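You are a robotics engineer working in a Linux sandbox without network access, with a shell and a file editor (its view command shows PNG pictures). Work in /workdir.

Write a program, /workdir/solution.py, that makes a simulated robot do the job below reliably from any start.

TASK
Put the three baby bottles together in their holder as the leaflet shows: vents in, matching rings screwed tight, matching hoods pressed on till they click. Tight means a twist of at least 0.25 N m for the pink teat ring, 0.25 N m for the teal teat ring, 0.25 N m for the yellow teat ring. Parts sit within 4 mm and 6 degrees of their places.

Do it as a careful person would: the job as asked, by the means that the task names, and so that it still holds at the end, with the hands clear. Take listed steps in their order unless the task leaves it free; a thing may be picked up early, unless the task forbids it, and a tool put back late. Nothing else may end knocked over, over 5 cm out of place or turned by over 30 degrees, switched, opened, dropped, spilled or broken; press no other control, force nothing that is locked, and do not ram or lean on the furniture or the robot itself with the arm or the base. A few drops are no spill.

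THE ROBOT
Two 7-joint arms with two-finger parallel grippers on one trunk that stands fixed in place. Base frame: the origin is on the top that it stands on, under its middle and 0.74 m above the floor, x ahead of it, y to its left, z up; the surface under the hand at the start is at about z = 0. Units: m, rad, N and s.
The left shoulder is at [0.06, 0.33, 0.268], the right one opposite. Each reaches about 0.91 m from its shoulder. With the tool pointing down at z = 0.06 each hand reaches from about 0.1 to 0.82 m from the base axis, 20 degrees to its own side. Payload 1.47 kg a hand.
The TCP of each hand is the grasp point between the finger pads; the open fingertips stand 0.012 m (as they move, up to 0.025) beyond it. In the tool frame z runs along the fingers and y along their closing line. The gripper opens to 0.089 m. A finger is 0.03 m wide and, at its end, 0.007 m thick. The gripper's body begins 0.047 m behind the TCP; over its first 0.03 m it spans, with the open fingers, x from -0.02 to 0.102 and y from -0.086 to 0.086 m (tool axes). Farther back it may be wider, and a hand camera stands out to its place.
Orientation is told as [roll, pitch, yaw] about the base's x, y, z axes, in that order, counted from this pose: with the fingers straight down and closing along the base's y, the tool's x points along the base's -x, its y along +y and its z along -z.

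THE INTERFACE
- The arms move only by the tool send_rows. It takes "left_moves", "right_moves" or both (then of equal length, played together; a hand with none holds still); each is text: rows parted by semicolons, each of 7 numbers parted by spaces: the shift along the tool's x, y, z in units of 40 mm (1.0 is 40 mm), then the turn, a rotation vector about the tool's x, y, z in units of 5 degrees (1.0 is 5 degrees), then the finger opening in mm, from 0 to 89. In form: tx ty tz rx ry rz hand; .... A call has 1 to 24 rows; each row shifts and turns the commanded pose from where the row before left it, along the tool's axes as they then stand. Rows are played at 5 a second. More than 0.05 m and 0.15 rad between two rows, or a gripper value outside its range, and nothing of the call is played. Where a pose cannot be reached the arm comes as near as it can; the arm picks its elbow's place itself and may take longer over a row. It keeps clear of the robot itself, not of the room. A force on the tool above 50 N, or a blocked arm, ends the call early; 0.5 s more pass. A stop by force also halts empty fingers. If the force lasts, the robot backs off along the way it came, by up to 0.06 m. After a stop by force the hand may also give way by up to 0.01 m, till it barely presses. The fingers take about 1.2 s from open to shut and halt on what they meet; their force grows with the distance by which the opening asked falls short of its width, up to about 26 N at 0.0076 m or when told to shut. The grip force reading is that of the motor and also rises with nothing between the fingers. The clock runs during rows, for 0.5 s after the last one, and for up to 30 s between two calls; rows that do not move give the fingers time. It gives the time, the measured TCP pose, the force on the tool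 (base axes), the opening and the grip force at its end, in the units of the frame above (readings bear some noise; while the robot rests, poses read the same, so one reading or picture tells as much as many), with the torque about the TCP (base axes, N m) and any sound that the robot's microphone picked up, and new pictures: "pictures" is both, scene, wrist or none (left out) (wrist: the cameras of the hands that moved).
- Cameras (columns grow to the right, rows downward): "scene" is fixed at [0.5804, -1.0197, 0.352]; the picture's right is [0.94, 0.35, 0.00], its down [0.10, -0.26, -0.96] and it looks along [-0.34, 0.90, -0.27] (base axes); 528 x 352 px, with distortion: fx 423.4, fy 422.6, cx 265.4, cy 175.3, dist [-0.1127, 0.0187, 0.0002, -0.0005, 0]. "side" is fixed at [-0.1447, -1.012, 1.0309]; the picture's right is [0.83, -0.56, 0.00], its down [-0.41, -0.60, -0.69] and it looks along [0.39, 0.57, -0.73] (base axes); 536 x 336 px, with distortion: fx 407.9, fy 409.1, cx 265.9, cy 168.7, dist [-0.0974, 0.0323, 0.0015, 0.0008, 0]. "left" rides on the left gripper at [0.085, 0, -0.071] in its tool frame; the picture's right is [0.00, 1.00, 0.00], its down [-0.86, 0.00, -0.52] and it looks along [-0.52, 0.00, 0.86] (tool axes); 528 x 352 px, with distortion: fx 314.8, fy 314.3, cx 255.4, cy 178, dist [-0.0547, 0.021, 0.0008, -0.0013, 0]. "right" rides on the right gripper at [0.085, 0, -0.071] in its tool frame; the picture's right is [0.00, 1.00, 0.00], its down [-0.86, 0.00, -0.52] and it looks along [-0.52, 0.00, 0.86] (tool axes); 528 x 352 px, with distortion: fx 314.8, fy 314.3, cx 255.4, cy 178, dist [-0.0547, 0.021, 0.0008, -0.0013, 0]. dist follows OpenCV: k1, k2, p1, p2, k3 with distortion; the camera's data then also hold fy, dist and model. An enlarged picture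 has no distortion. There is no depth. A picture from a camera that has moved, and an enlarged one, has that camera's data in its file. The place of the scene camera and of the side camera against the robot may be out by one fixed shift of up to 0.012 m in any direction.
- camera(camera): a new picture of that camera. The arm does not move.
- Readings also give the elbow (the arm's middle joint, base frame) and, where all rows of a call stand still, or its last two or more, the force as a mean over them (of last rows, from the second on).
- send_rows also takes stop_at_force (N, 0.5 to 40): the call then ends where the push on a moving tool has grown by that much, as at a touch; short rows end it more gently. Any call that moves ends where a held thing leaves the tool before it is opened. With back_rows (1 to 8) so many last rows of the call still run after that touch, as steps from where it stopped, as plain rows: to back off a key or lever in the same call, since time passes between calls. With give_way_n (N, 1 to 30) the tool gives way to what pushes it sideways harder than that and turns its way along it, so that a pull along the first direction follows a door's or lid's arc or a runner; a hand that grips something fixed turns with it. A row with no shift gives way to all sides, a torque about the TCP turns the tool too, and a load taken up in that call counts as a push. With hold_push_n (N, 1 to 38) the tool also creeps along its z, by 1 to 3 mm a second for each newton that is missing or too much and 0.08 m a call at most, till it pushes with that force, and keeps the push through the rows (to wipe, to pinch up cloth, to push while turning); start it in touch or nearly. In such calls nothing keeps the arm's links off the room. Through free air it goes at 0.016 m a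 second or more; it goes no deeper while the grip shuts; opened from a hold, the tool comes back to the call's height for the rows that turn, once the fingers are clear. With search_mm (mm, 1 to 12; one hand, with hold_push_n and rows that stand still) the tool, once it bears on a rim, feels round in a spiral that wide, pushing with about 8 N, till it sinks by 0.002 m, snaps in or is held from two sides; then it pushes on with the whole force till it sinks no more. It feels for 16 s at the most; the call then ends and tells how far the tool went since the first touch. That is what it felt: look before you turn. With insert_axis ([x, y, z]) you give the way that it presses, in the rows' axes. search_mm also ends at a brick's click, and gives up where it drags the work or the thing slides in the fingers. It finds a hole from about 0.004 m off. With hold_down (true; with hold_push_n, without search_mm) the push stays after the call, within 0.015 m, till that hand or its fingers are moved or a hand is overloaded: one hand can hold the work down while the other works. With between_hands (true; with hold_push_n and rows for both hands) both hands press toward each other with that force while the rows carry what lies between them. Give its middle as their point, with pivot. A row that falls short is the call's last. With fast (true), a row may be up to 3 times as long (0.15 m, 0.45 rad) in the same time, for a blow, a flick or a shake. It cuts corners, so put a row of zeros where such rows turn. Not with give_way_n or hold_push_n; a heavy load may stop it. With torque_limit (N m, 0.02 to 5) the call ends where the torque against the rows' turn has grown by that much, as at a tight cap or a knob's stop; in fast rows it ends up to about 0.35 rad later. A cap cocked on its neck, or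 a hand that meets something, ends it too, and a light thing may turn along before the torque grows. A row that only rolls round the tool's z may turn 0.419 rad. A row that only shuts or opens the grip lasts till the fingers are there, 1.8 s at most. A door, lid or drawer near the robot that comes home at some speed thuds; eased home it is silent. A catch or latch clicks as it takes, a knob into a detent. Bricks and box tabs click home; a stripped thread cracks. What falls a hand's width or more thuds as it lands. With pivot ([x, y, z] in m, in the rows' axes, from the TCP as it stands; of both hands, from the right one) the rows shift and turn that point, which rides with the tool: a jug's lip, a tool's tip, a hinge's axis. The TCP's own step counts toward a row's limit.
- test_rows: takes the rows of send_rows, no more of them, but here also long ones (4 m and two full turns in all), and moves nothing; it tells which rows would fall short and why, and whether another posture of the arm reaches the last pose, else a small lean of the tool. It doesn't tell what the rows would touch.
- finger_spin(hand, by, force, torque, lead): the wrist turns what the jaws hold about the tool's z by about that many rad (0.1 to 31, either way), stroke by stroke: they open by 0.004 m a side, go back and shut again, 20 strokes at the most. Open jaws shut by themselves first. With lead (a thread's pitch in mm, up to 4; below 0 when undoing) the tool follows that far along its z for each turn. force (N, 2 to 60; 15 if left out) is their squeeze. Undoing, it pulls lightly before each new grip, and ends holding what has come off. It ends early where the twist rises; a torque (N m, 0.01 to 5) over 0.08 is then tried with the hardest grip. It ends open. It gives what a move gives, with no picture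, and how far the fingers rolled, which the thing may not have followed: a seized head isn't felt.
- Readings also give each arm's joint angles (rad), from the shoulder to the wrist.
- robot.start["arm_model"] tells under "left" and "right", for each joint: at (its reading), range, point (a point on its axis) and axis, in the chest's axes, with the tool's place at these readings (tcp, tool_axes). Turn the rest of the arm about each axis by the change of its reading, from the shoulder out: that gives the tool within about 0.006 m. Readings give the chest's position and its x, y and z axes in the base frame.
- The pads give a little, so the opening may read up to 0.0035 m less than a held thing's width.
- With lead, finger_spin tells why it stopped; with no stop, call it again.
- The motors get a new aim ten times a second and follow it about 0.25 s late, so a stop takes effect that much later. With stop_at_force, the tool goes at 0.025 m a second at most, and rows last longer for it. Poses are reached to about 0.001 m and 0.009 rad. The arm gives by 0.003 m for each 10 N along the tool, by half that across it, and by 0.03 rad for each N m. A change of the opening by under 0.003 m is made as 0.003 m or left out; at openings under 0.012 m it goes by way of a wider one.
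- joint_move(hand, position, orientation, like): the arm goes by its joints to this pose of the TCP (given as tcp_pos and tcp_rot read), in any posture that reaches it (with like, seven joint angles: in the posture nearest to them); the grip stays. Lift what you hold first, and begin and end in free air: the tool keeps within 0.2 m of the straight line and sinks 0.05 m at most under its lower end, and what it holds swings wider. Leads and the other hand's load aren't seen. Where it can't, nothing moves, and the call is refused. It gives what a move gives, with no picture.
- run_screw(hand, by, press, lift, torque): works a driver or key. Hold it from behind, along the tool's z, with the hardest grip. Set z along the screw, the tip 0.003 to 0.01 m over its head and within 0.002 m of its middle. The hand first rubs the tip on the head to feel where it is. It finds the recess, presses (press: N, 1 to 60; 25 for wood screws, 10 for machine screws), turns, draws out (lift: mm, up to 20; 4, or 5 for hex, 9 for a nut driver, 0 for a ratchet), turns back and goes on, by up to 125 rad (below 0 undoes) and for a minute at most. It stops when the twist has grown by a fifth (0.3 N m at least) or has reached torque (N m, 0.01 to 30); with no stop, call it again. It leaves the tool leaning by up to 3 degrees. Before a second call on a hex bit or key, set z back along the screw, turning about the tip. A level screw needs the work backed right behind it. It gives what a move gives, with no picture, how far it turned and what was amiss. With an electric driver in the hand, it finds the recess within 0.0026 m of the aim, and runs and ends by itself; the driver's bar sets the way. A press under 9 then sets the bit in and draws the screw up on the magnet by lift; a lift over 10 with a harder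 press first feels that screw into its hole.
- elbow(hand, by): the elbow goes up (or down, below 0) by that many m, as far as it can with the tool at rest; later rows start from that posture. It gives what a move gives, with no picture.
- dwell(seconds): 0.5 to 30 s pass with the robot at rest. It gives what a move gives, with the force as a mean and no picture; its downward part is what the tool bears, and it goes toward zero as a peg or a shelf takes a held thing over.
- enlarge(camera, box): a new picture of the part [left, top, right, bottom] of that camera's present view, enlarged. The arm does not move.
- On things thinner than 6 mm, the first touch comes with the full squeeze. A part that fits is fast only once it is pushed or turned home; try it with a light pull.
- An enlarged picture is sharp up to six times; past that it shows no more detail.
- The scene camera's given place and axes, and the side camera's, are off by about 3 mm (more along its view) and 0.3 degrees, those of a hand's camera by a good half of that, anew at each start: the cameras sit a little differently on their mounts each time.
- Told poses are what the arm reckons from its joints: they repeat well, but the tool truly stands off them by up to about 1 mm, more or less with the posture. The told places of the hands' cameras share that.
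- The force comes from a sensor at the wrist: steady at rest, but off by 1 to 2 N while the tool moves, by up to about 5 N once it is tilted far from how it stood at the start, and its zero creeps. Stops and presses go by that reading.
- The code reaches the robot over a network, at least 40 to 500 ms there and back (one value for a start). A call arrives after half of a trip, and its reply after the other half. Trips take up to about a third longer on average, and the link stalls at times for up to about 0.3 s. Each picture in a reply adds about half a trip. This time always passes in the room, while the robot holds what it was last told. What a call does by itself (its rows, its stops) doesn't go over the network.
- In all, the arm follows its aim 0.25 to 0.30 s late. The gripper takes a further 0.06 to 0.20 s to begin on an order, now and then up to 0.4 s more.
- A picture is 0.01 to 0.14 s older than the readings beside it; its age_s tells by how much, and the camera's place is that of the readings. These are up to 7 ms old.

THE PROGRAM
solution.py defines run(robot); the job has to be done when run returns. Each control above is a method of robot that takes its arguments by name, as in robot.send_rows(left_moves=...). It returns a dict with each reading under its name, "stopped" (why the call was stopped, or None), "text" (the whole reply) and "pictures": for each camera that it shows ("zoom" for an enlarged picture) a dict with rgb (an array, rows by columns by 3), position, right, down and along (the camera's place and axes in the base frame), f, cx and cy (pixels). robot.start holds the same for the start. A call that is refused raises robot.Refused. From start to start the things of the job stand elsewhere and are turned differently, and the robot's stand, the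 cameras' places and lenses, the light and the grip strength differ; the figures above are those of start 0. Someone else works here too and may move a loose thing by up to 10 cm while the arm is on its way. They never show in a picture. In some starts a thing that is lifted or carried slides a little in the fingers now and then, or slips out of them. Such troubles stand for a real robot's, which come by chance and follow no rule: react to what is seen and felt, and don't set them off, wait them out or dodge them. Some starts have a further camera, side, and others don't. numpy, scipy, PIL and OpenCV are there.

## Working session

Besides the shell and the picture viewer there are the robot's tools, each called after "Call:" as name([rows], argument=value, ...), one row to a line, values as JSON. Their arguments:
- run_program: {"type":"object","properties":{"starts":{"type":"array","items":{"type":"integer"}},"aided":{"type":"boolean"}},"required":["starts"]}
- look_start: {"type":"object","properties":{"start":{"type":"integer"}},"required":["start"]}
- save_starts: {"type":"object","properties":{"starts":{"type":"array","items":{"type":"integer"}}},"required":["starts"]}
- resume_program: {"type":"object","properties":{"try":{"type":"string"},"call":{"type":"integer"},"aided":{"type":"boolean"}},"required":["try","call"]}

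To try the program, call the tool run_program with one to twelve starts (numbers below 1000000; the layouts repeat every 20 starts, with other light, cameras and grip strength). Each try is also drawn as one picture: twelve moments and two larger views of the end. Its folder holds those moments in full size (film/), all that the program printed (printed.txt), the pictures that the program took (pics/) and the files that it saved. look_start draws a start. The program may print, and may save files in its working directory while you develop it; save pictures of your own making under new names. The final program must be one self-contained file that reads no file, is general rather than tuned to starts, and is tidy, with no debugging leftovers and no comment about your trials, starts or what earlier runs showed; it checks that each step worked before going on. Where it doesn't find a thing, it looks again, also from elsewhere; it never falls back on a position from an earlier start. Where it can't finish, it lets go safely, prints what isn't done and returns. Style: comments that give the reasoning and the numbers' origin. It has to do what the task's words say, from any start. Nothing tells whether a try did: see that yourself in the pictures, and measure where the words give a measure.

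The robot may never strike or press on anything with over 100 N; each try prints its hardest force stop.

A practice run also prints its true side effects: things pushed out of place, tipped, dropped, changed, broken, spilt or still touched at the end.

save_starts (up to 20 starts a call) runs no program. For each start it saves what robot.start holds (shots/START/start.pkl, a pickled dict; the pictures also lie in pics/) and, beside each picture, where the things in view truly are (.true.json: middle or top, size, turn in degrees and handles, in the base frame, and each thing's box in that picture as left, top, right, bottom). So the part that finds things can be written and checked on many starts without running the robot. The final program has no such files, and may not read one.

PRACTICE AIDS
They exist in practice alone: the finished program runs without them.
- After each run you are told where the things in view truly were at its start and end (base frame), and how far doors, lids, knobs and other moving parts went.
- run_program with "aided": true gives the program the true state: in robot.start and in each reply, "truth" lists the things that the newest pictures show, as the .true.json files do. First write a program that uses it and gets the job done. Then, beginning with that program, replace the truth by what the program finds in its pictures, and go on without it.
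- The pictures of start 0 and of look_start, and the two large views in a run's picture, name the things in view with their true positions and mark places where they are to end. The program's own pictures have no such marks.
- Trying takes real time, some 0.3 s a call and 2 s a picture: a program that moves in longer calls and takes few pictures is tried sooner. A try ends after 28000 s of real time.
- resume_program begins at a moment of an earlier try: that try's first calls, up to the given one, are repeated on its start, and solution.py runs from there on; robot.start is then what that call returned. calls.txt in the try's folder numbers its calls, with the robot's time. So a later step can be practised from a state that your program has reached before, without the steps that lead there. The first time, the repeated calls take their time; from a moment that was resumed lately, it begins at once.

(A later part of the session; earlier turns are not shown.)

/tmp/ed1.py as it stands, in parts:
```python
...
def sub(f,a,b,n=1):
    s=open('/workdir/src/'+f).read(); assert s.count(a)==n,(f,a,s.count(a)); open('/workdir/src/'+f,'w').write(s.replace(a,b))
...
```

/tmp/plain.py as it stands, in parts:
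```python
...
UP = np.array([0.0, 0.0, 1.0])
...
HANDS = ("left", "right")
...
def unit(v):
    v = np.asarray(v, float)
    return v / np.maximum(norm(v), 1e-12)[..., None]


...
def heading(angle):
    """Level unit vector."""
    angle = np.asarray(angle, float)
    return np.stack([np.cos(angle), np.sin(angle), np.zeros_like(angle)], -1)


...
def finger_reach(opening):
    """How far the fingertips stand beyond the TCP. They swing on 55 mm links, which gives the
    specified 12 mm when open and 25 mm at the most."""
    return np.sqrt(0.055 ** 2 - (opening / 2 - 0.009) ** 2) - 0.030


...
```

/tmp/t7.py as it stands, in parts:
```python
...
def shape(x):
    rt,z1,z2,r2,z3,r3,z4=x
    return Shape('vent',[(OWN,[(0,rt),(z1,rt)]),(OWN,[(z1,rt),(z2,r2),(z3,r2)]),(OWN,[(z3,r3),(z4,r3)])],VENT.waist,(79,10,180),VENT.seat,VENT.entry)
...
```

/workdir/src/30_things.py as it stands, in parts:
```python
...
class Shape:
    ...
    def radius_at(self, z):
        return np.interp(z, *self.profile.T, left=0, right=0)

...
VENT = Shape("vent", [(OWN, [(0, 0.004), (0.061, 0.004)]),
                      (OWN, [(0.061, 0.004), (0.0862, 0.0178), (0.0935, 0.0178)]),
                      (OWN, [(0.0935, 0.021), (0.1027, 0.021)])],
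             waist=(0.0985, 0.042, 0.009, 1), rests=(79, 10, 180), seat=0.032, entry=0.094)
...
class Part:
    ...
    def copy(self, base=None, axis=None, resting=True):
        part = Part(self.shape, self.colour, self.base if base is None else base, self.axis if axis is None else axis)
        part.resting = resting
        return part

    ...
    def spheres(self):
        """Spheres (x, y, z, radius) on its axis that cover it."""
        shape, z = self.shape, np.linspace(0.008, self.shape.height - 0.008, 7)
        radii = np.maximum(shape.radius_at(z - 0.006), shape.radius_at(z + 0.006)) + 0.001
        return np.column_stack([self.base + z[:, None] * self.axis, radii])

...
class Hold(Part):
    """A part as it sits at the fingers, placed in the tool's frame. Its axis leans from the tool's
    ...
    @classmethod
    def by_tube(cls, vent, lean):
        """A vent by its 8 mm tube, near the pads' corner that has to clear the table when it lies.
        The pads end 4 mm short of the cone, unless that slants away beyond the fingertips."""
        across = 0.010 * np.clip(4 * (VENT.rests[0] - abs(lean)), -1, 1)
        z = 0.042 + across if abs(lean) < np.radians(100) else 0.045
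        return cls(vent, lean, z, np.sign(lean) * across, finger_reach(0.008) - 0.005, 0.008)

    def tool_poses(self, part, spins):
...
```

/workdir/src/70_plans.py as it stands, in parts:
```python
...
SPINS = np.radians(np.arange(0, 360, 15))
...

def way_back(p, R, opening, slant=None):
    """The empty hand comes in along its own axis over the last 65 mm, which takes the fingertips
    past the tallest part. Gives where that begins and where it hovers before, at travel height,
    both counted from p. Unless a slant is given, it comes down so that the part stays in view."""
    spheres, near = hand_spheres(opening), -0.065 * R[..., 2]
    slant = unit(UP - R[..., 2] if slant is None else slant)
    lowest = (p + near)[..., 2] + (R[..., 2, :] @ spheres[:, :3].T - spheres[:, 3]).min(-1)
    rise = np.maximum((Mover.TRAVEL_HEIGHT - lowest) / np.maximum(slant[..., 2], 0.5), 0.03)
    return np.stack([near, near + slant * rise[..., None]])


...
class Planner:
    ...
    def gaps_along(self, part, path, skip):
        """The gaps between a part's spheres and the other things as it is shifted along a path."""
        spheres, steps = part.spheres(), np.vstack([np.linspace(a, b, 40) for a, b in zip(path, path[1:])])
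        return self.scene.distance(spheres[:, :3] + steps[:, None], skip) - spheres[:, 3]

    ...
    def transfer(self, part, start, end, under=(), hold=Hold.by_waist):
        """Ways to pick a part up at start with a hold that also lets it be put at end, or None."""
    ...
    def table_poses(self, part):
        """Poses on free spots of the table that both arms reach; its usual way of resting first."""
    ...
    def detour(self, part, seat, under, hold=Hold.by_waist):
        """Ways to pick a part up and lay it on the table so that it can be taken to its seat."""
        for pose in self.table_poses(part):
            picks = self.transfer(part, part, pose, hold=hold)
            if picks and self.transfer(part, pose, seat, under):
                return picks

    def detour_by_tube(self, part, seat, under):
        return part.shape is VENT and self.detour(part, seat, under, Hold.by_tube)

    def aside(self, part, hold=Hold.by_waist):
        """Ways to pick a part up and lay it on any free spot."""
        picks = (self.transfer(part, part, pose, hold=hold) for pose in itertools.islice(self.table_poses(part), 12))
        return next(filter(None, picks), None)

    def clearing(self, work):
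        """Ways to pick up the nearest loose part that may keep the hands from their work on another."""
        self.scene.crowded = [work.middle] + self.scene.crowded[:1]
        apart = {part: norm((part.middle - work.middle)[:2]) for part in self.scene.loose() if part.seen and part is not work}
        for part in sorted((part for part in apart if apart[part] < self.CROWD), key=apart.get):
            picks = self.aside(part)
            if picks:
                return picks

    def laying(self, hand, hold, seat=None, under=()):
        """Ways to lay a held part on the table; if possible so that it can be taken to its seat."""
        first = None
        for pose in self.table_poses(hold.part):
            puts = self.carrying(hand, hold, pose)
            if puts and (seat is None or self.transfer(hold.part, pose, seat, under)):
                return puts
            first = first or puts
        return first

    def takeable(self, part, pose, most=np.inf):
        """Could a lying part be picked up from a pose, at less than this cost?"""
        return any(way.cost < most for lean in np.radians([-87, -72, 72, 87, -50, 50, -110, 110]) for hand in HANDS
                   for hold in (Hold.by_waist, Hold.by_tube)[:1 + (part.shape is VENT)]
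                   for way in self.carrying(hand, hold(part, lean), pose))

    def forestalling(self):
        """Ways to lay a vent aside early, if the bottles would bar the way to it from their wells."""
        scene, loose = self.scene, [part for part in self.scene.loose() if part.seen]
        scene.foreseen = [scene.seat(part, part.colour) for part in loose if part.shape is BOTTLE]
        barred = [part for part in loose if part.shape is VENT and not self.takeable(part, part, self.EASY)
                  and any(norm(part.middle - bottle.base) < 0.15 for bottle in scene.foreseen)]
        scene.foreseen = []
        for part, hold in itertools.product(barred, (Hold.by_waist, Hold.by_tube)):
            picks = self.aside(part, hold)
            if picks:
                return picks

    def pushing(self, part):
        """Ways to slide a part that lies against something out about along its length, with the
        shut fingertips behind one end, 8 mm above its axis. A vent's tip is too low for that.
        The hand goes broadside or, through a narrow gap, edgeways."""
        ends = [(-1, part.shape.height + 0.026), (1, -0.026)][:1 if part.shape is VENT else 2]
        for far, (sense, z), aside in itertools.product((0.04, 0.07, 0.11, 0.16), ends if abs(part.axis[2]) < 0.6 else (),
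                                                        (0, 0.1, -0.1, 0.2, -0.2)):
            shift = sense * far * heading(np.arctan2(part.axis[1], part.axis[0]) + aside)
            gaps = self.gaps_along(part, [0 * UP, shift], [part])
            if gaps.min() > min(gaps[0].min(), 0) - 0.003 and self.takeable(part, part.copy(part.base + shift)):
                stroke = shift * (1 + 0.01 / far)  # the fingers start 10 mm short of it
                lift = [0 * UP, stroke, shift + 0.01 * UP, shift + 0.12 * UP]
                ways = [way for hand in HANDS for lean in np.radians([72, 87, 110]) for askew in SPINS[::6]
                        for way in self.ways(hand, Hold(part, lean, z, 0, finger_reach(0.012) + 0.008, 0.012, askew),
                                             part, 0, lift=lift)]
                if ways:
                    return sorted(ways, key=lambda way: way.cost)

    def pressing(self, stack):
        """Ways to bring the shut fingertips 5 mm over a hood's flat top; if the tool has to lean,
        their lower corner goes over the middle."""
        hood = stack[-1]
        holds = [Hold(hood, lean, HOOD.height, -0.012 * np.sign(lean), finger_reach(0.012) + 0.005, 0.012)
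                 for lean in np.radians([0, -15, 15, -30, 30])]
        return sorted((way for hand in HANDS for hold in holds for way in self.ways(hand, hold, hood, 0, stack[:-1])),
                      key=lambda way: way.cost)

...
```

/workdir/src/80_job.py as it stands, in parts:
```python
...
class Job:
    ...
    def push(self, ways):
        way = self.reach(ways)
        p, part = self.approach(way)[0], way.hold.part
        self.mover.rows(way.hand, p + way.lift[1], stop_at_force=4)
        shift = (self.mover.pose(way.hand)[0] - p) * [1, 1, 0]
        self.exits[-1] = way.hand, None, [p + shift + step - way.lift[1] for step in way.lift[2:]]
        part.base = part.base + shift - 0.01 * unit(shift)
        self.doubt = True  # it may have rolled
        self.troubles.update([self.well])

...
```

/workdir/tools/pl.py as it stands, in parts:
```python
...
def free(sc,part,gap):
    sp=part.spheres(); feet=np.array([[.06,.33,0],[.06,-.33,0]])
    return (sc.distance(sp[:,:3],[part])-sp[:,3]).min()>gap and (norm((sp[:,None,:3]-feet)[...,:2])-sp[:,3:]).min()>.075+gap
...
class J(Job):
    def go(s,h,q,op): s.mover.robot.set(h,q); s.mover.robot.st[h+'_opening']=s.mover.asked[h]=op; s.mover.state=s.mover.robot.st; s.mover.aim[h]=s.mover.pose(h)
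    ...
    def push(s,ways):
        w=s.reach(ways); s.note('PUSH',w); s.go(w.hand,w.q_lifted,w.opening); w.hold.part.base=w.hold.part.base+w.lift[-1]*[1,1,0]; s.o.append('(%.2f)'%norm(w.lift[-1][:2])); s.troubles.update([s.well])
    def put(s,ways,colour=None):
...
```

```bash
cd /workdir; python3 - <<'E'
import sys; sys.path.insert(0,'/tmp')
from ed1 import sub
sub('30_things.py','''    def by_tube(cls, vent, lean):
''','''    def by_tube(cls, vent, lean, z=None):
''')
sub('30_things.py','''        z = 0.042 + across if abs(lean) < np.radians(100) else 0.045
        return cls(vent, lean, z, np.sign(lean) * across, finger_reach(0.008) - 0.005, 0.008)
''','''        z = z or (0.042 + across if abs(lean) < np.radians(100) else 0.045)
        return cls(vent, lean, z, np.sign(lean) * across, finger_reach(0.008) - 0.005, 0.008)

    @classmethod
    def by_tip(cls, vent, lean):
        """As far down a lying vent's tube as the fingertips can get round it."""
        return cls.by_tube(vent, lean, 0.026)

    @classmethod
    def kinds(cls, part):
        return (cls.by_waist, cls.by_tube, cls.by_tip) if part.shape is VENT else (cls.by_waist,)

    @classmethod
    def behind(cls, part, top, lean, askew):
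        """Not a hold but a push: the shut fingertips stand 10 mm off a lying part's top or foot, and
        8 mm above its axis. At lean 0 they point at that end."""
        off = 0.010 + 0.015 * np.sin(lean) - 0.008 * np.cos(lean)
        lean, z = (lean, part.shape.height + off) if top else (np.pi - lean, -off)
        return cls(part, lean, z, 0, finger_reach(0.012) + 0.008, 0.012, askew)
''')
s=open('/workdir/src/70_plans.py').read()
a=s.index('    def pushing(self'); b=s.index('    def pressing(self')
s=s[:a]+'''    def pushing(self, part):
        """Ways to slide a part that lies against something out about along its length, the hand
        going broadside or, through a narrow gap, edgeways. A vent's tip is too low to be pushed."""
        ends = (True, False)[:1 if part.shape is VENT else 2] if abs(part.axis[2]) < 0.6 else ()
        for far, top, aside in itertools.product((0.04, 0.07, 0.11, 0.16), ends, (0, 0.1, -0.1, 0.2, -0.2)):
            along = heading(np.arctan2(part.axis[1], part.axis[0]) + np.pi * top + aside)
            gaps = self.gaps_along(part, [0 * UP, far * along], [part])
            if gaps.min() > min(gaps[0].min(), 0) - 0.003 and self.takeable(part, part.copy(part.base + far * along)):
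                for leans in ([72, 87, 110], [15, 30, 50]):
                    holds = [Hold.behind(part, top, lean, askew) for lean in np.radians(leans) for askew in SPINS[::6]]
                    ways = [way for hand in HANDS for hold in holds
                            for way in self.ways(hand, hold, part, 0, lift=[0 * UP, (far + 0.01) * along])]
                    if ways:
                        return sorted(ways, key=lambda way: way.cost)

'''+s[b:]
open('/workdir/src/70_plans.py','w').write(s)
sub('70_plans.py','''                   for hold in (Hold.by_waist, Hold.by_tube)[:1 + (part.shape is VENT)]
                   for way in''','''                   for hold in Hold.kinds(part)[:2] for way in''')
sub('70_plans.py','''        for part, hold in itertools.product(barred, (Hold.by_waist, Hold.by_tube)):
            picks = self.aside(part, hold)
            if picks:
                return picks
''','''        return first(self.aside(part, hold) for part in barred for hold in Hold.kinds(part))
''')
sub('70_plans.py','''        picks = (self.transfer(part, part, pose, hold=hold) for pose in itertools.islice(self.table_poses(part), 12))
        return next(filter(None, picks), None)
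''','''        return first(self.transfer(part, part, pose, hold=hold) for pose in itertools.islice(self.table_poses(part), 12))
''')
sub('70_plans.py','''        for part in sorted((part for part in apart if apart[part] < self.CROWD), key=apart.get):
            picks = self.aside(part)
            if picks:
                return picks
''','''        return first(self.aside(part) for part in sorted(apart, key=apart.get) if apart[part] < self.CROWD)
''')
sub('70_plans.py','''        return part.shape is VENT and self.detour(part, seat, under, Hold.by_tube)
''','''        return first(self.detour(part, seat, under, hold) for hold in Hold.kinds(part)[1:])
''')
sub('70_plans.py','''def way_back(''','''def first(plans):
    """The first of some plans that has come out, or None."""
    return next(filter(None, plans), None)


def way_back(''')
sub('70_plans.py','''        first = None
        for pose in self.table_poses(hold.part):''','''        fallback = None
        for pose in self.table_poses(hold.part):''')
sub('70_plans.py','''            first = first or puts
        return first
''','''            fallback = fallback or puts
        return fallback
''')
sub('80_job.py','''        shift = (self.mover.pose(way.hand)[0] - p) * [1, 1, 0]
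        self.exits[-1] = way.hand, None, [p + shift + step - way.lift[1] for step in way.lift[2:]]
''','''        shift = (self.mover.pose(way.hand)[0] - p) * [1, 1, 0]
        self.exits[-1] = way.hand, None, [p, *(p + way.back)]
''')
s=open('/workdir/tools/pl.py').read()
s=s.replace("s.go(w.hand,w.q_lifted,w.opening); w.hold.part.base=w.hold.part.base+w.lift[-1]*[1,1,0];","s.go(w.hand,w.q[-1],w.opening); w.hold.part.base=w.hold.part.base+w.lift[1]-.01*unit(w.lift[1]);")
s=s.replace("sp=part.spheres(); feet","z=np.linspace(.004,part.shape.height-.008,30); sp=np.column_stack([part.base+z[:,None]*part.axis,part.shape.radius_at(z)]); feet")
open('/workdir/tools/pl.py','w').write(s)
E
grep -n "first" src/*.py | grep -v '"""' | cut -c1-140; pkill -f pv.py; tools/build.sh; cp solution.py /tmp/plain.py
OMP_NUM_THREADS=1 nohup python3 tools/pv.py 200 240 > /tmp/pv1.txt 2>&1 &
OMP_NUM_THREADS=1 nohup python3 tools/pv.py 240 280 > /tmp/pv2.txt 2>&1 &
```

```text
src/40_vision.py:81:    def far_first(self, thing):
src/40_vision.py:87:        pieces = self.far_first(thing)
src/40_vision.py:126:        for look, points in self.far_first(thing):
src/50_motion.py:262:        for first in range(0, len(poses), 24):
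src/50_motion.py:263:            chain, lines = [self.aim[hand]] + poses[first:first + 24], []
src/60_eyes.py:93:        first = self.mover.random.uniform(0, 2.1)
src/60_eyes.py:94:        return [view for k in range(3) for view in self.look_at(point, first + 2.1 * k + np.array([0, 0.5, -0.5]))]
src/70_plans.py:12:def first(plans):
src/70_plans.py:105:        something first. It may touch things at the start, but what has come clear has to stay so,
src/70_plans.py:194:        return first(self.detour(part, seat, under, hold) for hold in Hold.kinds(part)[1:])
src/70_plans.py:198:        return first(self.transfer(part, part, pose, hold=hold) for pose in itertools.islice(self.table_poses(part), 12)
src/70_plans.py:204:        return first(self.aside(part) for part in sorted(apart, key=apart.get) if apart[part] < self.CROWD)
src/70_plans.py:228:        return first(self.aside(part, hold) for part in barred for hold in Hold.kinds(part))
src/80_job.py:294:            for first, second in ((way, steady), (steady, way)):
src/80_job.py:295:                mover.use(first.hand)
src/80_job.py:296:                mover.grip(first.hand, first.opening)
src/80_job.py:298:                if mover.travel(first.hand, first.q[-1]) and mover.travel(second.hand, second.q[-1]):
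```

```bash
cd /workdir; cat src/60_eyes.py
```

```text
# ----------------------------------------------------------------------------- looking


class Eyes:
    """Keeps the scene up to date with the hand cameras, which see best and can be taken anywhere."""

    # For the left arm: the camera's place, and the bearing and slant of its view in degrees.
    # With their mirror images, these views show the table from both sides, past the arms' feet.
    SURVEY = [((0.22, 0.50, 0.50), 0, 20), ((0.42, 0.52, 0.48), 180, 28), ((0.48, 0.33, 0.50), -90, 15),
              ((0.42, 0.14, 0.48), 180, 28), ((0.20, 0.12, 0.50), 0, 22)]
    NOOKS = [(0.0, 0.55), (0.0, 0.15), (0.55, 0.3), (0.55, 0.65), (0.25, 0.72), (0.45, 0.05), (-0.08, 0.33)]
    ENOUGH = 40  # points of an outline, 3 pixels apart, to tell by whether a thing is there

    def __init__(self, mover):
        self.mover, self.scene = mover, mover.scene
        self.mounts = {hand: np.zeros(6) for hand in HANDS}
        self.calibrated = False

    # --- taking views

    def view(self, hand, depth=2.0):
        """A picture, with the robot blanked out as far as it is nearer than depth. A part in the
        hand is measured, and then blanked out too."""
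        mover, (p, R) = self.mover, self.mover.pose(hand)
        view = View(mover.robot.camera(camera=hand)["pictures"][hand], p, R, self.mounts[hand])
        pad, tip = mover.opening(hand) / 2 - 0.001, finger_reach(mover.opening(hand)) + 0.0015
        for side in (-1, 1):
            finger = [(x, side * (pad + out), tip - back) for x in (-0.0165, 0.0165)
                      for out, back in ((0, 0), (0.01, 0), (0, 0.07), (0.02, 0.04), (0.04, 0.07))]
            fill(view.labels, view.project(p + finger @ R.T), UNKNOWN)
        hold = mover.load[hand]
        if hold:
            if hold.shape is HOOD:  # its thin wall gives in the grip
                hold.pinch[1] = max(1 - mover.opening(hand) / hold.width, 0)
            view.labels[view.mask(self.measure_load(view, hold, p, R))] = UNKNOWN
        for arm in HANDS:
            centres, radii = mover.body(arm)
            near = norm(centres - view.position) - radii < depth
            if arm == hand:
                near[len(ARM_SPHERES) - 4:] = False  # its own wrist is behind the camera
            view.hide(centres[near], radii[near])
        self.set_backdrop(view)
        return view

    def set_backdrop(self, view):
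        for thing in filter(None, (self.scene.mast, self.scene.leaflet)):
            view.backdrop |= view.mask(thing)

    @staticmethod
    def measure_load(view, hold, p, R):
        """Where the part now sits in the fingers. Mostly it has stayed put; only if its outline is
        not there is it sought further off, and swung about the pads. A vent's flange that faces the
        camera shows the same ellipse at two slants, so there a swing needs much more to speak for it."""
        best, doubt = hold.carried(p, R, slide=0.001), 0.7 if hold.shape is VENT and hold.lean > 0.4 else 0.1
        grip, axis = best.at(hold.z), best.axis
        fit([view], [best], reaches=(0.003, 0.002, 0.0015))
        most = max(edge_support([view], best) + 0.17, 0.5)
        for swing in (0, 0.25, -0.25, 0.55, -0.55) if most < 0.9 else ():
            part = hold.carried(p, R)
            part.move(np.zeros(3), R[:, 1] * swing)
            part.move(grip - part.at(hold.z))
            fit([view], [part], reaches=(0.012, 0.008, 0.006, 0.004, 0.003, 0.002, 0.0015))
            support = edge_support([view], part) - doubt * angle_between(part.axis, axis)
            if support > most:
                best, most = part, support
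        hold.base, hold.axis = (best.base - p) @ R, best.axis @ R
        return best

    def look_from(self, hand, places, alongs, rolls=(0, 0.3, -0.3, 0.6, -0.6)):
        """Take a camera to the handiest of these places. Gives a list of one view, or of none."""
        mover, rolls = self.mover, np.array(rolls)
        mover.use(hand)
        poses = [camera_poses(place, along, rolls) for place, along in zip(places, alongs)]
        q, index = mover.arms[hand].solve(*(np.concatenate(column) for column in zip(*poses)), swivels=(0, 0.6, -0.6))
        cost = norm((q - mover.joints(hand)) * JOINT_WEIGHTS) + np.abs(q[:, 2]) + 3 * np.abs(rolls[index % len(rolls)])
        clear = mover.slack(hand, q) >= 0 if len(q) else []
        return [self.view(hand)] if any(mover.travel(hand, q[i]) for i in [i for i in np.argsort(cost) if clear[i]][:3]) else []

    def look_at(self, point, bearings, slants=(0.5, 0.25), distances=(0.38,)):
        """One view of a point along one of the bearings, if either camera can get it."""
        things = [thing for thing in self.scene.things() if thing.distance(point[None])[0] > 0.003]
        for slant, hand in itertools.product(slants, HANDS[::1 if point[1] > 0 else -1]):
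            alongs = [heading(bearing) * np.sin(slant) - UP * np.cos(slant) for bearing in bearings]
            sights = [(point - along * far, along) for along in alongs for far in distances
                      if not hidden(point[None], point - along * far, things)[0]]
            views = self.look_from(hand, *zip(*sights), rolls=(0, 0.5, -0.5, 1.2, -1.2, np.pi)) if sights else []
            if views:
                return views
        return []

    def look_round(self, point):
        """Views of a point from three sides."""
        first = self.mover.random.uniform(0, 2.1)
        return [view for k in range(3) for view in self.look_at(point, first + 2.1 * k + np.array([0, 0.5, -0.5]))]

    # --- the whole table

    def survey(self):
        """Look the table over, and bring the scene into line with what shows."""
        scene, mover, views = self.scene, self.mover, []
        for hand in sorted(HANDS, key=lambda hand: -norm(mover.joints(hand) - mover.parked(hand))):
            side = mover.arms[hand].side
            for place, bearing, slant in self.SURVEY:
                along = heading(side * np.radians(bearing)) * np.sin(np.radians(slant)) - UP * np.cos(np.radians(slant))
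                views += self.look_from(hand, [np.array(place) * [1, side, 1]], [along])
        self.find_fixtures(views)
        self.check_parts(views)
        find_parts(views, self.missing(), scene.things())
        if not self.calibrated:
            fit(views, [thing for thing in scene.things() if thing is not scene.leaflet], scene.things(),
                reaches=(0.008, 0.006, 0.005, 0.004, 0.003, 0.003), calibrate=True)
            self.calibrated = True
        if scene.holder.order is None:
            self.read_holder(views)
        self.search(views)

    def find_fixtures(self, views):
        scene = self.scene
        scene.leaflet = find_fixture(views, Leaflet) or scene.leaflet
        for view in views:
            self.set_backdrop(view)
        others = [thing for thing in scene.things() if thing not in (scene.holder, scene.stand)]
        if scene.holder:
            self.follow_holder(views)
        else:
            scene.holder = find_fixture(views, Holder, others)
        if not scene.holder:
            for y in (0.2, -0.2):
                views += self.look_round(np.array([0.25, y, 0.0]))
            scene.holder = find_fixture(views, Holder, others)
        if not scene.holder:
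            raise Trouble("the holder is not to be seen")
        scene.stand = find_fixture(views, Stand, others + [scene.holder]) or scene.stand

    def follow_holder(self, views):
        """Fit the holder anew, or find it if it has been moved; what is in it goes along."""
        scene, holder = self.scene, self.scene.holder
        before, others = Holder(holder.base, holder.yaw), [thing for thing in scene.things() if thing is not holder]
        fit(views, [holder], others)
        if edge_support(views, holder, others) < 0.5:
            found = find_fixture(views, Holder, [thing for thing in others if isinstance(thing, Fixture)]) or before
            holder.base, holder.yaw = found.base, before.yaw + wrap(2 * (found.yaw - before.yaw)) / 2
        if norm(holder.base - before.base) + 0.1 * abs(holder.yaw - before.yaw) > 0.003:
            for part in itertools.chain(*scene.stacks.values()):
                part.base = holder.to_world((part.base - before.base) @ before.axes)

    def check_parts(self, views):
        """Forget the places of the parts that are no longer there. One that sits askew in its well
        counts as loose again."""
        for part in self.scene.loose():
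            part.seen = part.seen and self.shows(views, part)
        for stack in self.scene.stacks.values():
            while stack and self.stack_shows(views, stack) is False:
                part = stack.pop()
                part.resting = part.fast = False
                part.seen = self.shows(views, part) and part.tilt > 0.07

    def find_in_wells(self, views):
        """A missing part may be in its seat, where little of it shows."""
        scene = self.scene
        for part, colour in itertools.product(scene.loose(), COLOURS):
            if not part.seen and scene.fits(part, colour):
                seat = scene.seat(part, colour)
                if self.stack_shows(views, scene.stacks[colour] + [seat], least=0.5):
                    part.put(seat)
                    scene.stacks[colour].append(part)

    def shows(self, views, part, within=0.03):
        """Fit a part where it is believed to be. Is it there?"""
        others, fitted = [thing for thing in self.scene.things() if thing is not part], part.copy(resting=part.resting)
        fit(views, [fitted], others)
        fitted = best_rest(views, fitted, others)
        amount, sure = evidence(views, fitted)
        there = amount > 0.15 and sure > 0.5 and edge_support(views, fitted, others) > 0.3
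        if there and norm(fitted.middle - part.middle) < within:
            part.put(fitted)
            return True
        return False

    def stack_shows(self, views, stack, least=0.3):
        """The same for the parts in a well, which has 2 mm of play. The one on top has to show its
        outline; None if too little of that is in sight to tell."""
        others, fitted = [thing for thing in self.scene.things() if thing not in stack], [part.copy() for part in stack]
        fit(views, fitted, others, reaches=(0.007, 0.004, 0.003, 0.002), together=True)
        counts = [edge_counts(views, part, others + fitted) for part in fitted]
        top_shows = counts[-1][1] >= self.ENOUGH
        near, looked = counts[-1] if top_shows else np.sum(counts, 0)
        if looked < self.ENOUGH:
            return None
        shift = (fitted[0].base - stack[0].base) * [1, 1, 0]
        if len(views) == 1:  # the more one view slants, the less it tells about the distance
            sight = unit(stack[-1].middle - views[0].position) * [1, 1, 0]
            shift -= sight * (shift @ sight)
        if near < least * looked or norm(shift) > 0.006:
            return False
        for part in stack:
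            part.base = part.base + shift
        return True if top_shows else None

    def missing(self):
        held = [hold.part for hold in self.mover.load.values() if hold]
        return [part for part in self.scene.parts if not part.seen and part not in held]

    def search(self, views):
        """Find the parts whose places are unknown: in the views at hand, then from round where they
        were last, then in the nooks that those views show badly."""
        last = [part.middle * [1, 1, 0] for part in self.missing() if part.base.any()]
        nooks = [np.array([x, side * y, 0.0]) for side in (1, -1) for x, y in self.NOOKS]
        for spots in ([], last, nooks):
            if self.missing():
                for spot in spots:
                    views += self.look_round(spot) if spots is last else self.look_at(spot, np.arange(8) * np.pi / 4)
                self.find_in_wells(views)
                find_parts(views, self.missing(), self.scene.things())
                find_parts(views, self.missing(), self.scene.things(), resting=False)

    def read_holder(self, views):
        """The labels are on one of the holder's long sides; look at either till they can be read."""
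        holder = self.scene.holder
        for aside, side in itertools.product((0, 0.5, -0.5), (1, -1)):
            holder.order = read_labels(views, holder)
            if holder.order:
                return
            bearings = holder.yaw - side * np.pi / 2 + aside + np.array([0, 0.25, -0.25])
            views += self.look_at(holder.to_world([0, side * 0.042, 0.016]), bearings, (0.7, 0.5, 0.35), (0.36, 0.3, 0.44))
        raise Trouble("the holder's labels can't be read")

    # --- close by

    def close_view(self, hand, point):
        p, R = self.mover.pose(hand)
        return self.view(hand, depth=norm(point - p - R @ CAMERA_AT) + 0.02)

    def well_shows(self, view, colour):
        """Is a well's stack where it is believed to be, or else the holder? None if neither is in sight."""
        scene, holder = self.scene, self.scene.holder
        shown = self.stack_shows([view], scene.stacks[colour]) if scene.stacks[colour] else None
        if shown is not None:
            return shown
        fitted, others = Holder(holder.base, holder.yaw), [thing for thing in scene.things() if thing is not holder]
        fit([view], [fitted], others, reaches=(0.007, 0.004, 0.003))
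        near, looked = edge_counts([view], fitted, others)
        if looked < self.ENOUGH:
            return None
        if near < 0.4 * looked or norm(fitted.base - holder.base) > 0.008:
            return False
        if not scene.stacks[colour]:
            holder.base, holder.yaw = fitted.base, fitted.yaw
        return True

    def check_round(self, view, point):
        """Make sure that nothing within the hand's sweep of a point has come or gone."""
        things = self.scene.things()
        gone = [part for part in self.scene.loose() if part.seen and norm((part.middle - point)[:2]) < 0.15
                and np.subtract(*view.votes(part)) < -0.3]
        come = [centre for paint in PAINT.values() for area, centre in strays(view, paint, things)
                if area > 6e-4 and norm((view.on_plane(centre, 0.03) - point)[:2]) < 0.15]
        if gone or come:
            raise Trouble("something has been moved")
```

```bash
cd /workdir; ps aux | grep pv.py | head; wc -l src/*.py; grep -E "FAIL|PUSH|ROOM|!|rror" /tmp/pv1.txt /tmp/pv2.txt | head -60; tail -n 3 /tmp/pv1.txt /tmp/pv2.txt
```

```text
agent    10184  0.0  0.0   4320  2696 ?        S    01:59   0:00 grep pv.py
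    68 src/10_geometry.py
   179 src/20_arms.py
   281 src/30_things.py
   404 src/40_vision.py
   310 src/50_motion.py
   261 src/60_eyes.py
   299 src/70_plans.py
   352 src/80_job.py
  2154 total
==> /tmp/pv1.txt <==

==> /tmp/pv2.txt <==
```

```bash
cd /workdir; cat src/10_geometry.py src/20_arms.py
```

```text
import itertools
from collections import Counter, namedtuple

import numpy as np
import cv2
from scipy.spatial.transform import Rotation

# ----------------------------------------------------------------------------- geometry

UP = np.array([0.0, 0.0, 1.0])
TOOL_DOWN = np.diag([-1.0, 1.0, -1.0])  # the tool's axes at roll = pitch = yaw = 0
HANDS = ("left", "right")


def other(hand):
    return "right" if hand == "left" else "left"


def norm(v):
    return np.linalg.norm(v, axis=-1)


def unit(v):
    v = np.asarray(v, float)
    return v / np.maximum(norm(v), 1e-12)[..., None]


def turn(vector):
    """Rotation matrix of a rotation vector."""
    return Rotation.from_rotvec(vector).as_matrix()


def turn_between(Ra, Rb):
    """Rotation vector, in Ra's own axes, that takes Ra to Rb."""
    return Rotation.from_matrix(np.swapaxes(Ra, -1, -2) @ Rb).as_rotvec()


def heading(angle):
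    """Level unit vector."""
    angle = np.asarray(angle, float)
    return np.stack([np.cos(angle), np.sin(angle), np.zeros_like(angle)], -1)


def angle_between(a, b):
    return np.arccos(np.clip(np.sum(unit(a) * unit(b), -1), -1, 1))


def wrap(angle):
    return (angle + np.pi) % (2 * np.pi) - np.pi


def frame_about(axis):
    """Axes whose z is the given one and whose y is level."""
    z = unit(axis)
    y = np.cross(UP, z)
    y = unit(y) if norm(y) > 1e-6 else np.array([0.0, 1.0, 0.0])
    return np.column_stack([np.cross(y, z), y, z])


def axes_from_xz(x, z):
    return np.stack([x, np.cross(z, x), z], -1)


def box_distance(points, centre, axes, half):
    d = np.abs((points - centre) @ axes) - half
    return norm(np.maximum(d, 0)) + np.minimum(d.max(-1), 0)


# ----------------------------------------------------------------------------- the robot's body

# The right arm as spheres (link, x, y, z, radius), from its foot and with all joints at zero,
# laid over pictures of it. The left arm is its mirror image.
ARM_SPHERES = np.array([
    (0, 0, 0, -0.022, 0.068), (0, 0, 0, 0.04, 0.054), (0, 0, 0, 0.08, 0.054), (0, 0, 0, 0.12, 0.054),
    (0, 0, 0, 0.16, 0.054), (0, -0.085, 0, 0.035, 0.035),
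    (1, 0, 0, 0.21, 0.054), (1, 0, 0, 0.268, 0.056), (1, 0, 0.035, 0.268, 0.056),
    (2, 0, 0.085, 0.268, 0.055), (2, 0, 0.085, 0.32, 0.05), (2, 0, 0.075, 0.37, 0.052),
    (2, 0, 0.03, 0.385, 0.054), (2, 0, 0, 0.40, 0.056), (2, 0, 0, 0.455, 0.052),
    (3, 0.015, 0, 0.51, 0.054), (3, 0.0525, 0, 0.561, 0.054), (3, 0.0525, -0.03, 0.561, 0.052),
    (4, 0.0525, -0.085, 0.561, 0.048), (4, 0.02, -0.075, 0.60, 0.046), (4, -0.02, -0.035, 0.63, 0.05),
    (4, -0.025, 0, 0.675, 0.047), (4, -0.025, 0, 0.725, 0.044),
    (5, -0.025, 0, 0.775, 0.043), (5, -0.025, -0.035, 0.815, 0.042), (5, -0.025, -0.06, 0.86, 0.038),
    (5, -0.025, -0.058, 0.9035, 0.043),
    (6, -0.025, 0, 0.9035, 0.045), (6, -0.06, 0, 0.9035, 0.043), (6, -0.101, 0, 0.905, 0.047),
    (6, -0.101, 0, 0.945, 0.043), (7, -0.101, 0, 0.985, 0.044)])

CAMERA_AT = np.array([0.085, 0.0, -0.071])  # the hand camera in the tool frame, as specified
CAMERA_AXES = np.column_stack([(0, 1, 0), unit((-0.86, 0, -0.52)), unit((-0.52, 0, 0.86))])
FULLY_OPEN = 0.089
JOINT_WEIGHTS = np.array([1.5, 1.5, 1.0, 1.0, 0.6, 0.6, 0.35])  # how much of the arm each joint swings


def finger_reach(opening):
    """How far the fingertips stand beyond the TCP. They swing on 55 mm links, which gives the
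    specified 12 mm when open and 25 mm at the most."""
    return np.sqrt(0.055 ** 2 - (opening / 2 - 0.009) ** 2) - 0.030


def hand_spheres(opening):
    """The gripper as spheres (x, y, z, radius) in the tool frame."""
    tip, pad = finger_reach(opening), opening / 2
    # The knuckle's corner lies 50 mm from its hinge, 0.45 rad outside the link to the finger.
    link = np.arctan2(pad - 0.009, tip + 0.030) + 0.45
    hinge, boss = np.array([0.035, -0.091]), np.array([pad + 0.026, tip - 0.061])
    corner = hinge + 0.050 * np.array([np.sin(link), np.cos(link)])
    pads, rest = [], []
    for side in (-1, 1):
        for x in (-0.0122, -0.004, 0.004, 0.0122):
            pads.append((x, side * (pad + 0.0035), tip - 0.0035, 0.004))
        for back in (0.011, 0.02, 0.029, 0.037):
            pads += [(x, side * (pad + 0.006), tip - back, 0.006) for x in (-0.0105, 0, 0.0105)]
        for x in (-0.008, 0.008):
            rest += [(x, side * (pad + 0.011), tip - 0.046, 0.009), (x, side * boss[0], boss[1], 0.009),
                     (x, side * (pad / 2 + 0.0155), tip / 2 - 0.061, 0.008)]
        for y, z in (corner, (corner + boss) / 2, (corner + hinge) / 2):
            rest.append((0, side * y, z, 0.009))
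    rest += [(x, y, -0.060, 0.015) for x in (-0.012, 0.012) for y in (-0.037, -0.013, 0.013, 0.037)]
    rest += [(0, y, -0.085, 0.031) for y in (-0.024, 0, 0.024)]
    rest += [(0, y, -0.118, 0.037) for y in (-0.02, 0.02)] + [(0, 0, -0.150, 0.044)]
    rest += [(-0.043, 0, z, 0.021) for z in (-0.099, -0.119)]  # the box on the gripper's back
    rest += [(0.092, 0, -0.083, 0.021), (0.072, 0, -0.103, 0.010), (0.058, 0, -0.116, 0.010),
             (0.044, 0, -0.128, 0.010)]  # the camera and its bracket
    return np.array(pads + rest)


def camera_poses(place, along, rolls):
    """Tool poses that put the hand camera at a place, looking along a direction. At roll 0 the
    picture's bottom, where the fingers show, is its far side."""
    along = unit(along)
    right = unit(np.cross(UP, along))
    right = right * np.cos(rolls)[:, None] + np.cross(along, right) * np.sin(rolls)[:, None]
    R = axes_from_xz(right, np.broadcast_to(along, right.shape)) @ CAMERA_AXES.T
    return place - R @ CAMERA_AT, R


class Arm:
    """Kinematics of one arm, for many postures at once."""

    def __init__(self, model, chest):
        self.limits = np.array(model["range"], float)
        self._set_joints(np.array(model["point"]) + chest, unit(model["axis"]))
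        self.tcp = np.array(model["tcp"]) + chest
        self.tool = Rotation.from_matrix(np.array(model["tool_axes"]).T).as_matrix()
        # The model is given at the start's posture: carry it back to all joints at zero.
        self.tcp, self.tool, points, axes = (a[0] for a in self._chain(-np.array([model["at"]])))
        self._set_joints(points, axes)
        self.foot = self.points[0] * [1, 1, 0]
        self.side = np.sign(self.foot[1])  # +1 for the left arm
        self.link = ARM_SPHERES[:, 0].astype(int)
        self.centres = self.foot + ARM_SPHERES[:, 1:4] * [1, -self.side, 1]
        self.radii = ARM_SPHERES[:, 4]

    def _set_joints(self, points, axes):
        self.points, self.axes = points, axes
        self.cross = np.array([np.cross(np.eye(3), a) for a in axes])

    def _links(self, q):
        """Each link's turn and shift from the zero posture."""
        R, t = [np.tile(np.eye(3), (len(q), 1, 1))], [np.zeros((len(q), 3))]
        sin, cos = np.sin(q)[..., None, None], np.cos(q)[..., None, None]
        for j, K in enumerate(self.cross):
            joint = R[j] @ self.points[j] + t[j]
            R.append(R[j] @ (np.eye(3) + sin[:, j] * K + (1 - cos[:, j]) * (K @ K)))
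            t.append(joint - R[-1] @ self.points[j])
        return np.stack(R, 1), np.stack(t, 1)

    def _chain(self, q):
        R, t = self._links(q)
        points = np.einsum("njab,jb->nja", R[:, :7], self.points) + t[:, :7]
        axes = np.einsum("njab,jb->nja", R[:, :7], self.axes)
        return R[:, 7] @ self.tcp + t[:, 7], R[:, 7] @ self.tool, points, axes

    def pose(self, q):
        p, R = self._chain(np.atleast_2d(q))[:2]
        return (p, R) if np.ndim(q) == 2 else (p[0], R[0])

    def spheres(self, q, on_tool):
        """Centres of the arm's spheres, then of those that ride on the tool, and all radii."""
        R, t = self._links(np.atleast_2d(q))
        arm = np.einsum("nsab,sb->nsa", R[:, self.link], self.centres) + t[:, self.link]
        at_zero = self.tcp + on_tool[:, :3] @ self.tool.T
        hand = at_zero @ np.swapaxes(R[:, 7], 1, 2) + t[:, 7, None]
        return np.concatenate([arm, hand], 1), np.concatenate([self.radii, on_tool[:, 3]])

    def follow(self, p, R, q, steps=6, swivel=1.0):
        """Least joint motion from postures q to poses (p, R), which is how the arm follows rows.
        A small swivel keeps joint 3, and with it the elbow's lean. Also tells which got there."""
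        q, weight = np.array(q, float), np.array([1, 1, swivel, 1, 1, 1, 1.0])
        for step in range(steps + 1):
            at, axes_now, points, axes = self._chain(q)
            miss = Rotation.from_matrix(R @ np.swapaxes(axes_now, 1, 2)).as_rotvec()
            miss = np.hstack([p - at, 0.3 * miss])  # 0.3 m makes turns comparable to shifts
            if step == steps or norm(miss).max() < 2e-5:
                return q, norm(miss) < 5e-4
            J = np.concatenate([np.cross(axes, at[:, None] - points), 0.3 * axes], 2) * weight[:, None]
            gain = np.linalg.solve(np.swapaxes(J, 1, 2) @ J + 2e-5 * np.eye(6), miss[..., None])
            dq = (J @ gain)[..., 0] * weight
            q += dq * np.minimum(1, 0.5 / np.maximum(np.abs(dq).max(1), 1e-9))[:, None]

    def solve(self, p, R, swivels=(0.0,), flips=(1,)):
        """Elbow-up postures for the poses (p, R): (postures, index of each one's pose)."""
        index = np.tile(np.arange(len(p)), len(swivels) * len(flips))
        swivel = np.repeat(swivels, len(p) * len(flips))
        flip = np.tile(np.repeat(flips, len(p)), len(swivels))
        p, R = p[index], R[index]
        # First guess: a two-link arm reaches the wrist, and the wrist turns as a ball joint.
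        upper, fore = self.points[3] - self.points[1], self.points[5] - self.points[3]
        a, b, lean_a, lean_b = norm(upper), norm(fore), np.arctan2(*upper[::2]), np.arctan2(*fore[::2])
        offset = self.tool.T @ (self.points[5] - self.tcp)
        sense = self.axes[0, 2]
        q = np.zeros((len(p), 7))
        q[:, 2] = swivel
        beside = np.zeros((len(p), 3))
        for _ in range(3):
            wrist = p + R[:, :, 2] * offset[2] + beside - self.points[1]
            far = np.clip(norm(wrist), abs(a - b) + 0.02, a + b - 0.002)
            q[:, 1] = (np.arctan2(norm(wrist[:, :2]), wrist[:, 2]) - lean_a
                       - np.arccos((a * a + far * far - b * b) / (2 * a * far)))
            q[:, 3] = np.pi - np.arccos((a * a + b * b - far * far) / (2 * a * b)) + lean_a - lean_b
            q[:, 0], q[:, 4:] = 0, 0
            reached = self._chain(q)[2][:, 5] - self.points[1]
            q[:, 0] = sense * (np.arctan2(wrist[:, 1], wrist[:, 0]) - np.arctan2(reached[:, 1], reached[:, 0]))
            M = np.swapaxes(self._links(q)[0][:, 4], 1, 2) @ R @ self.tool.T
            q[:, 4] = sense * np.arctan2(flip * M[:, 1, 2], flip * M[:, 0, 2])
            q[:, 5] = flip * np.arccos(np.clip(M[:, 2, 2], -1, 1))
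            q[:, 6] = sense * np.arctan2(flip * M[:, 2, 1], -flip * M[:, 2, 0])
            points = self._chain(q)[2]
            beside = points[:, 5] - points[:, 6]
            beside -= R[:, :, 2] * np.sum(beside * R[:, :, 2], 1)[:, None]
        q, good = self.follow(p, R, q, steps=14, swivel=0.2)
        q[:, ::2] = wrap(q[:, ::2])
        good &= self.room(q) > 0
        return q[good], index[good]

    def elbow_rise(self, q):
        """The upward share of the direction in which the elbow stands off the line from shoulder to wrist."""
        shoulder, elbow, wrist = np.swapaxes(self._chain(q)[2][:, 1::2], 0, 1)
        line = unit(wrist - shoulder)
        return unit(np.cross(line, np.cross(elbow - shoulder, line)))[:, 2]

    def room(self, q):
        """How far the joints stay from their limits, less a reserve: at a limit the arm would
        swing its elbow instead. The reserve is largest for the rolling joints, which drift most."""
        reserve = np.array([0.15, 0.12, 0.15, 0.05, 0.2, 0.12, 0.25])
        return (np.minimum(q - self.limits[:, 0], self.limits[:, 1] - q) - reserve).min(-1)
```

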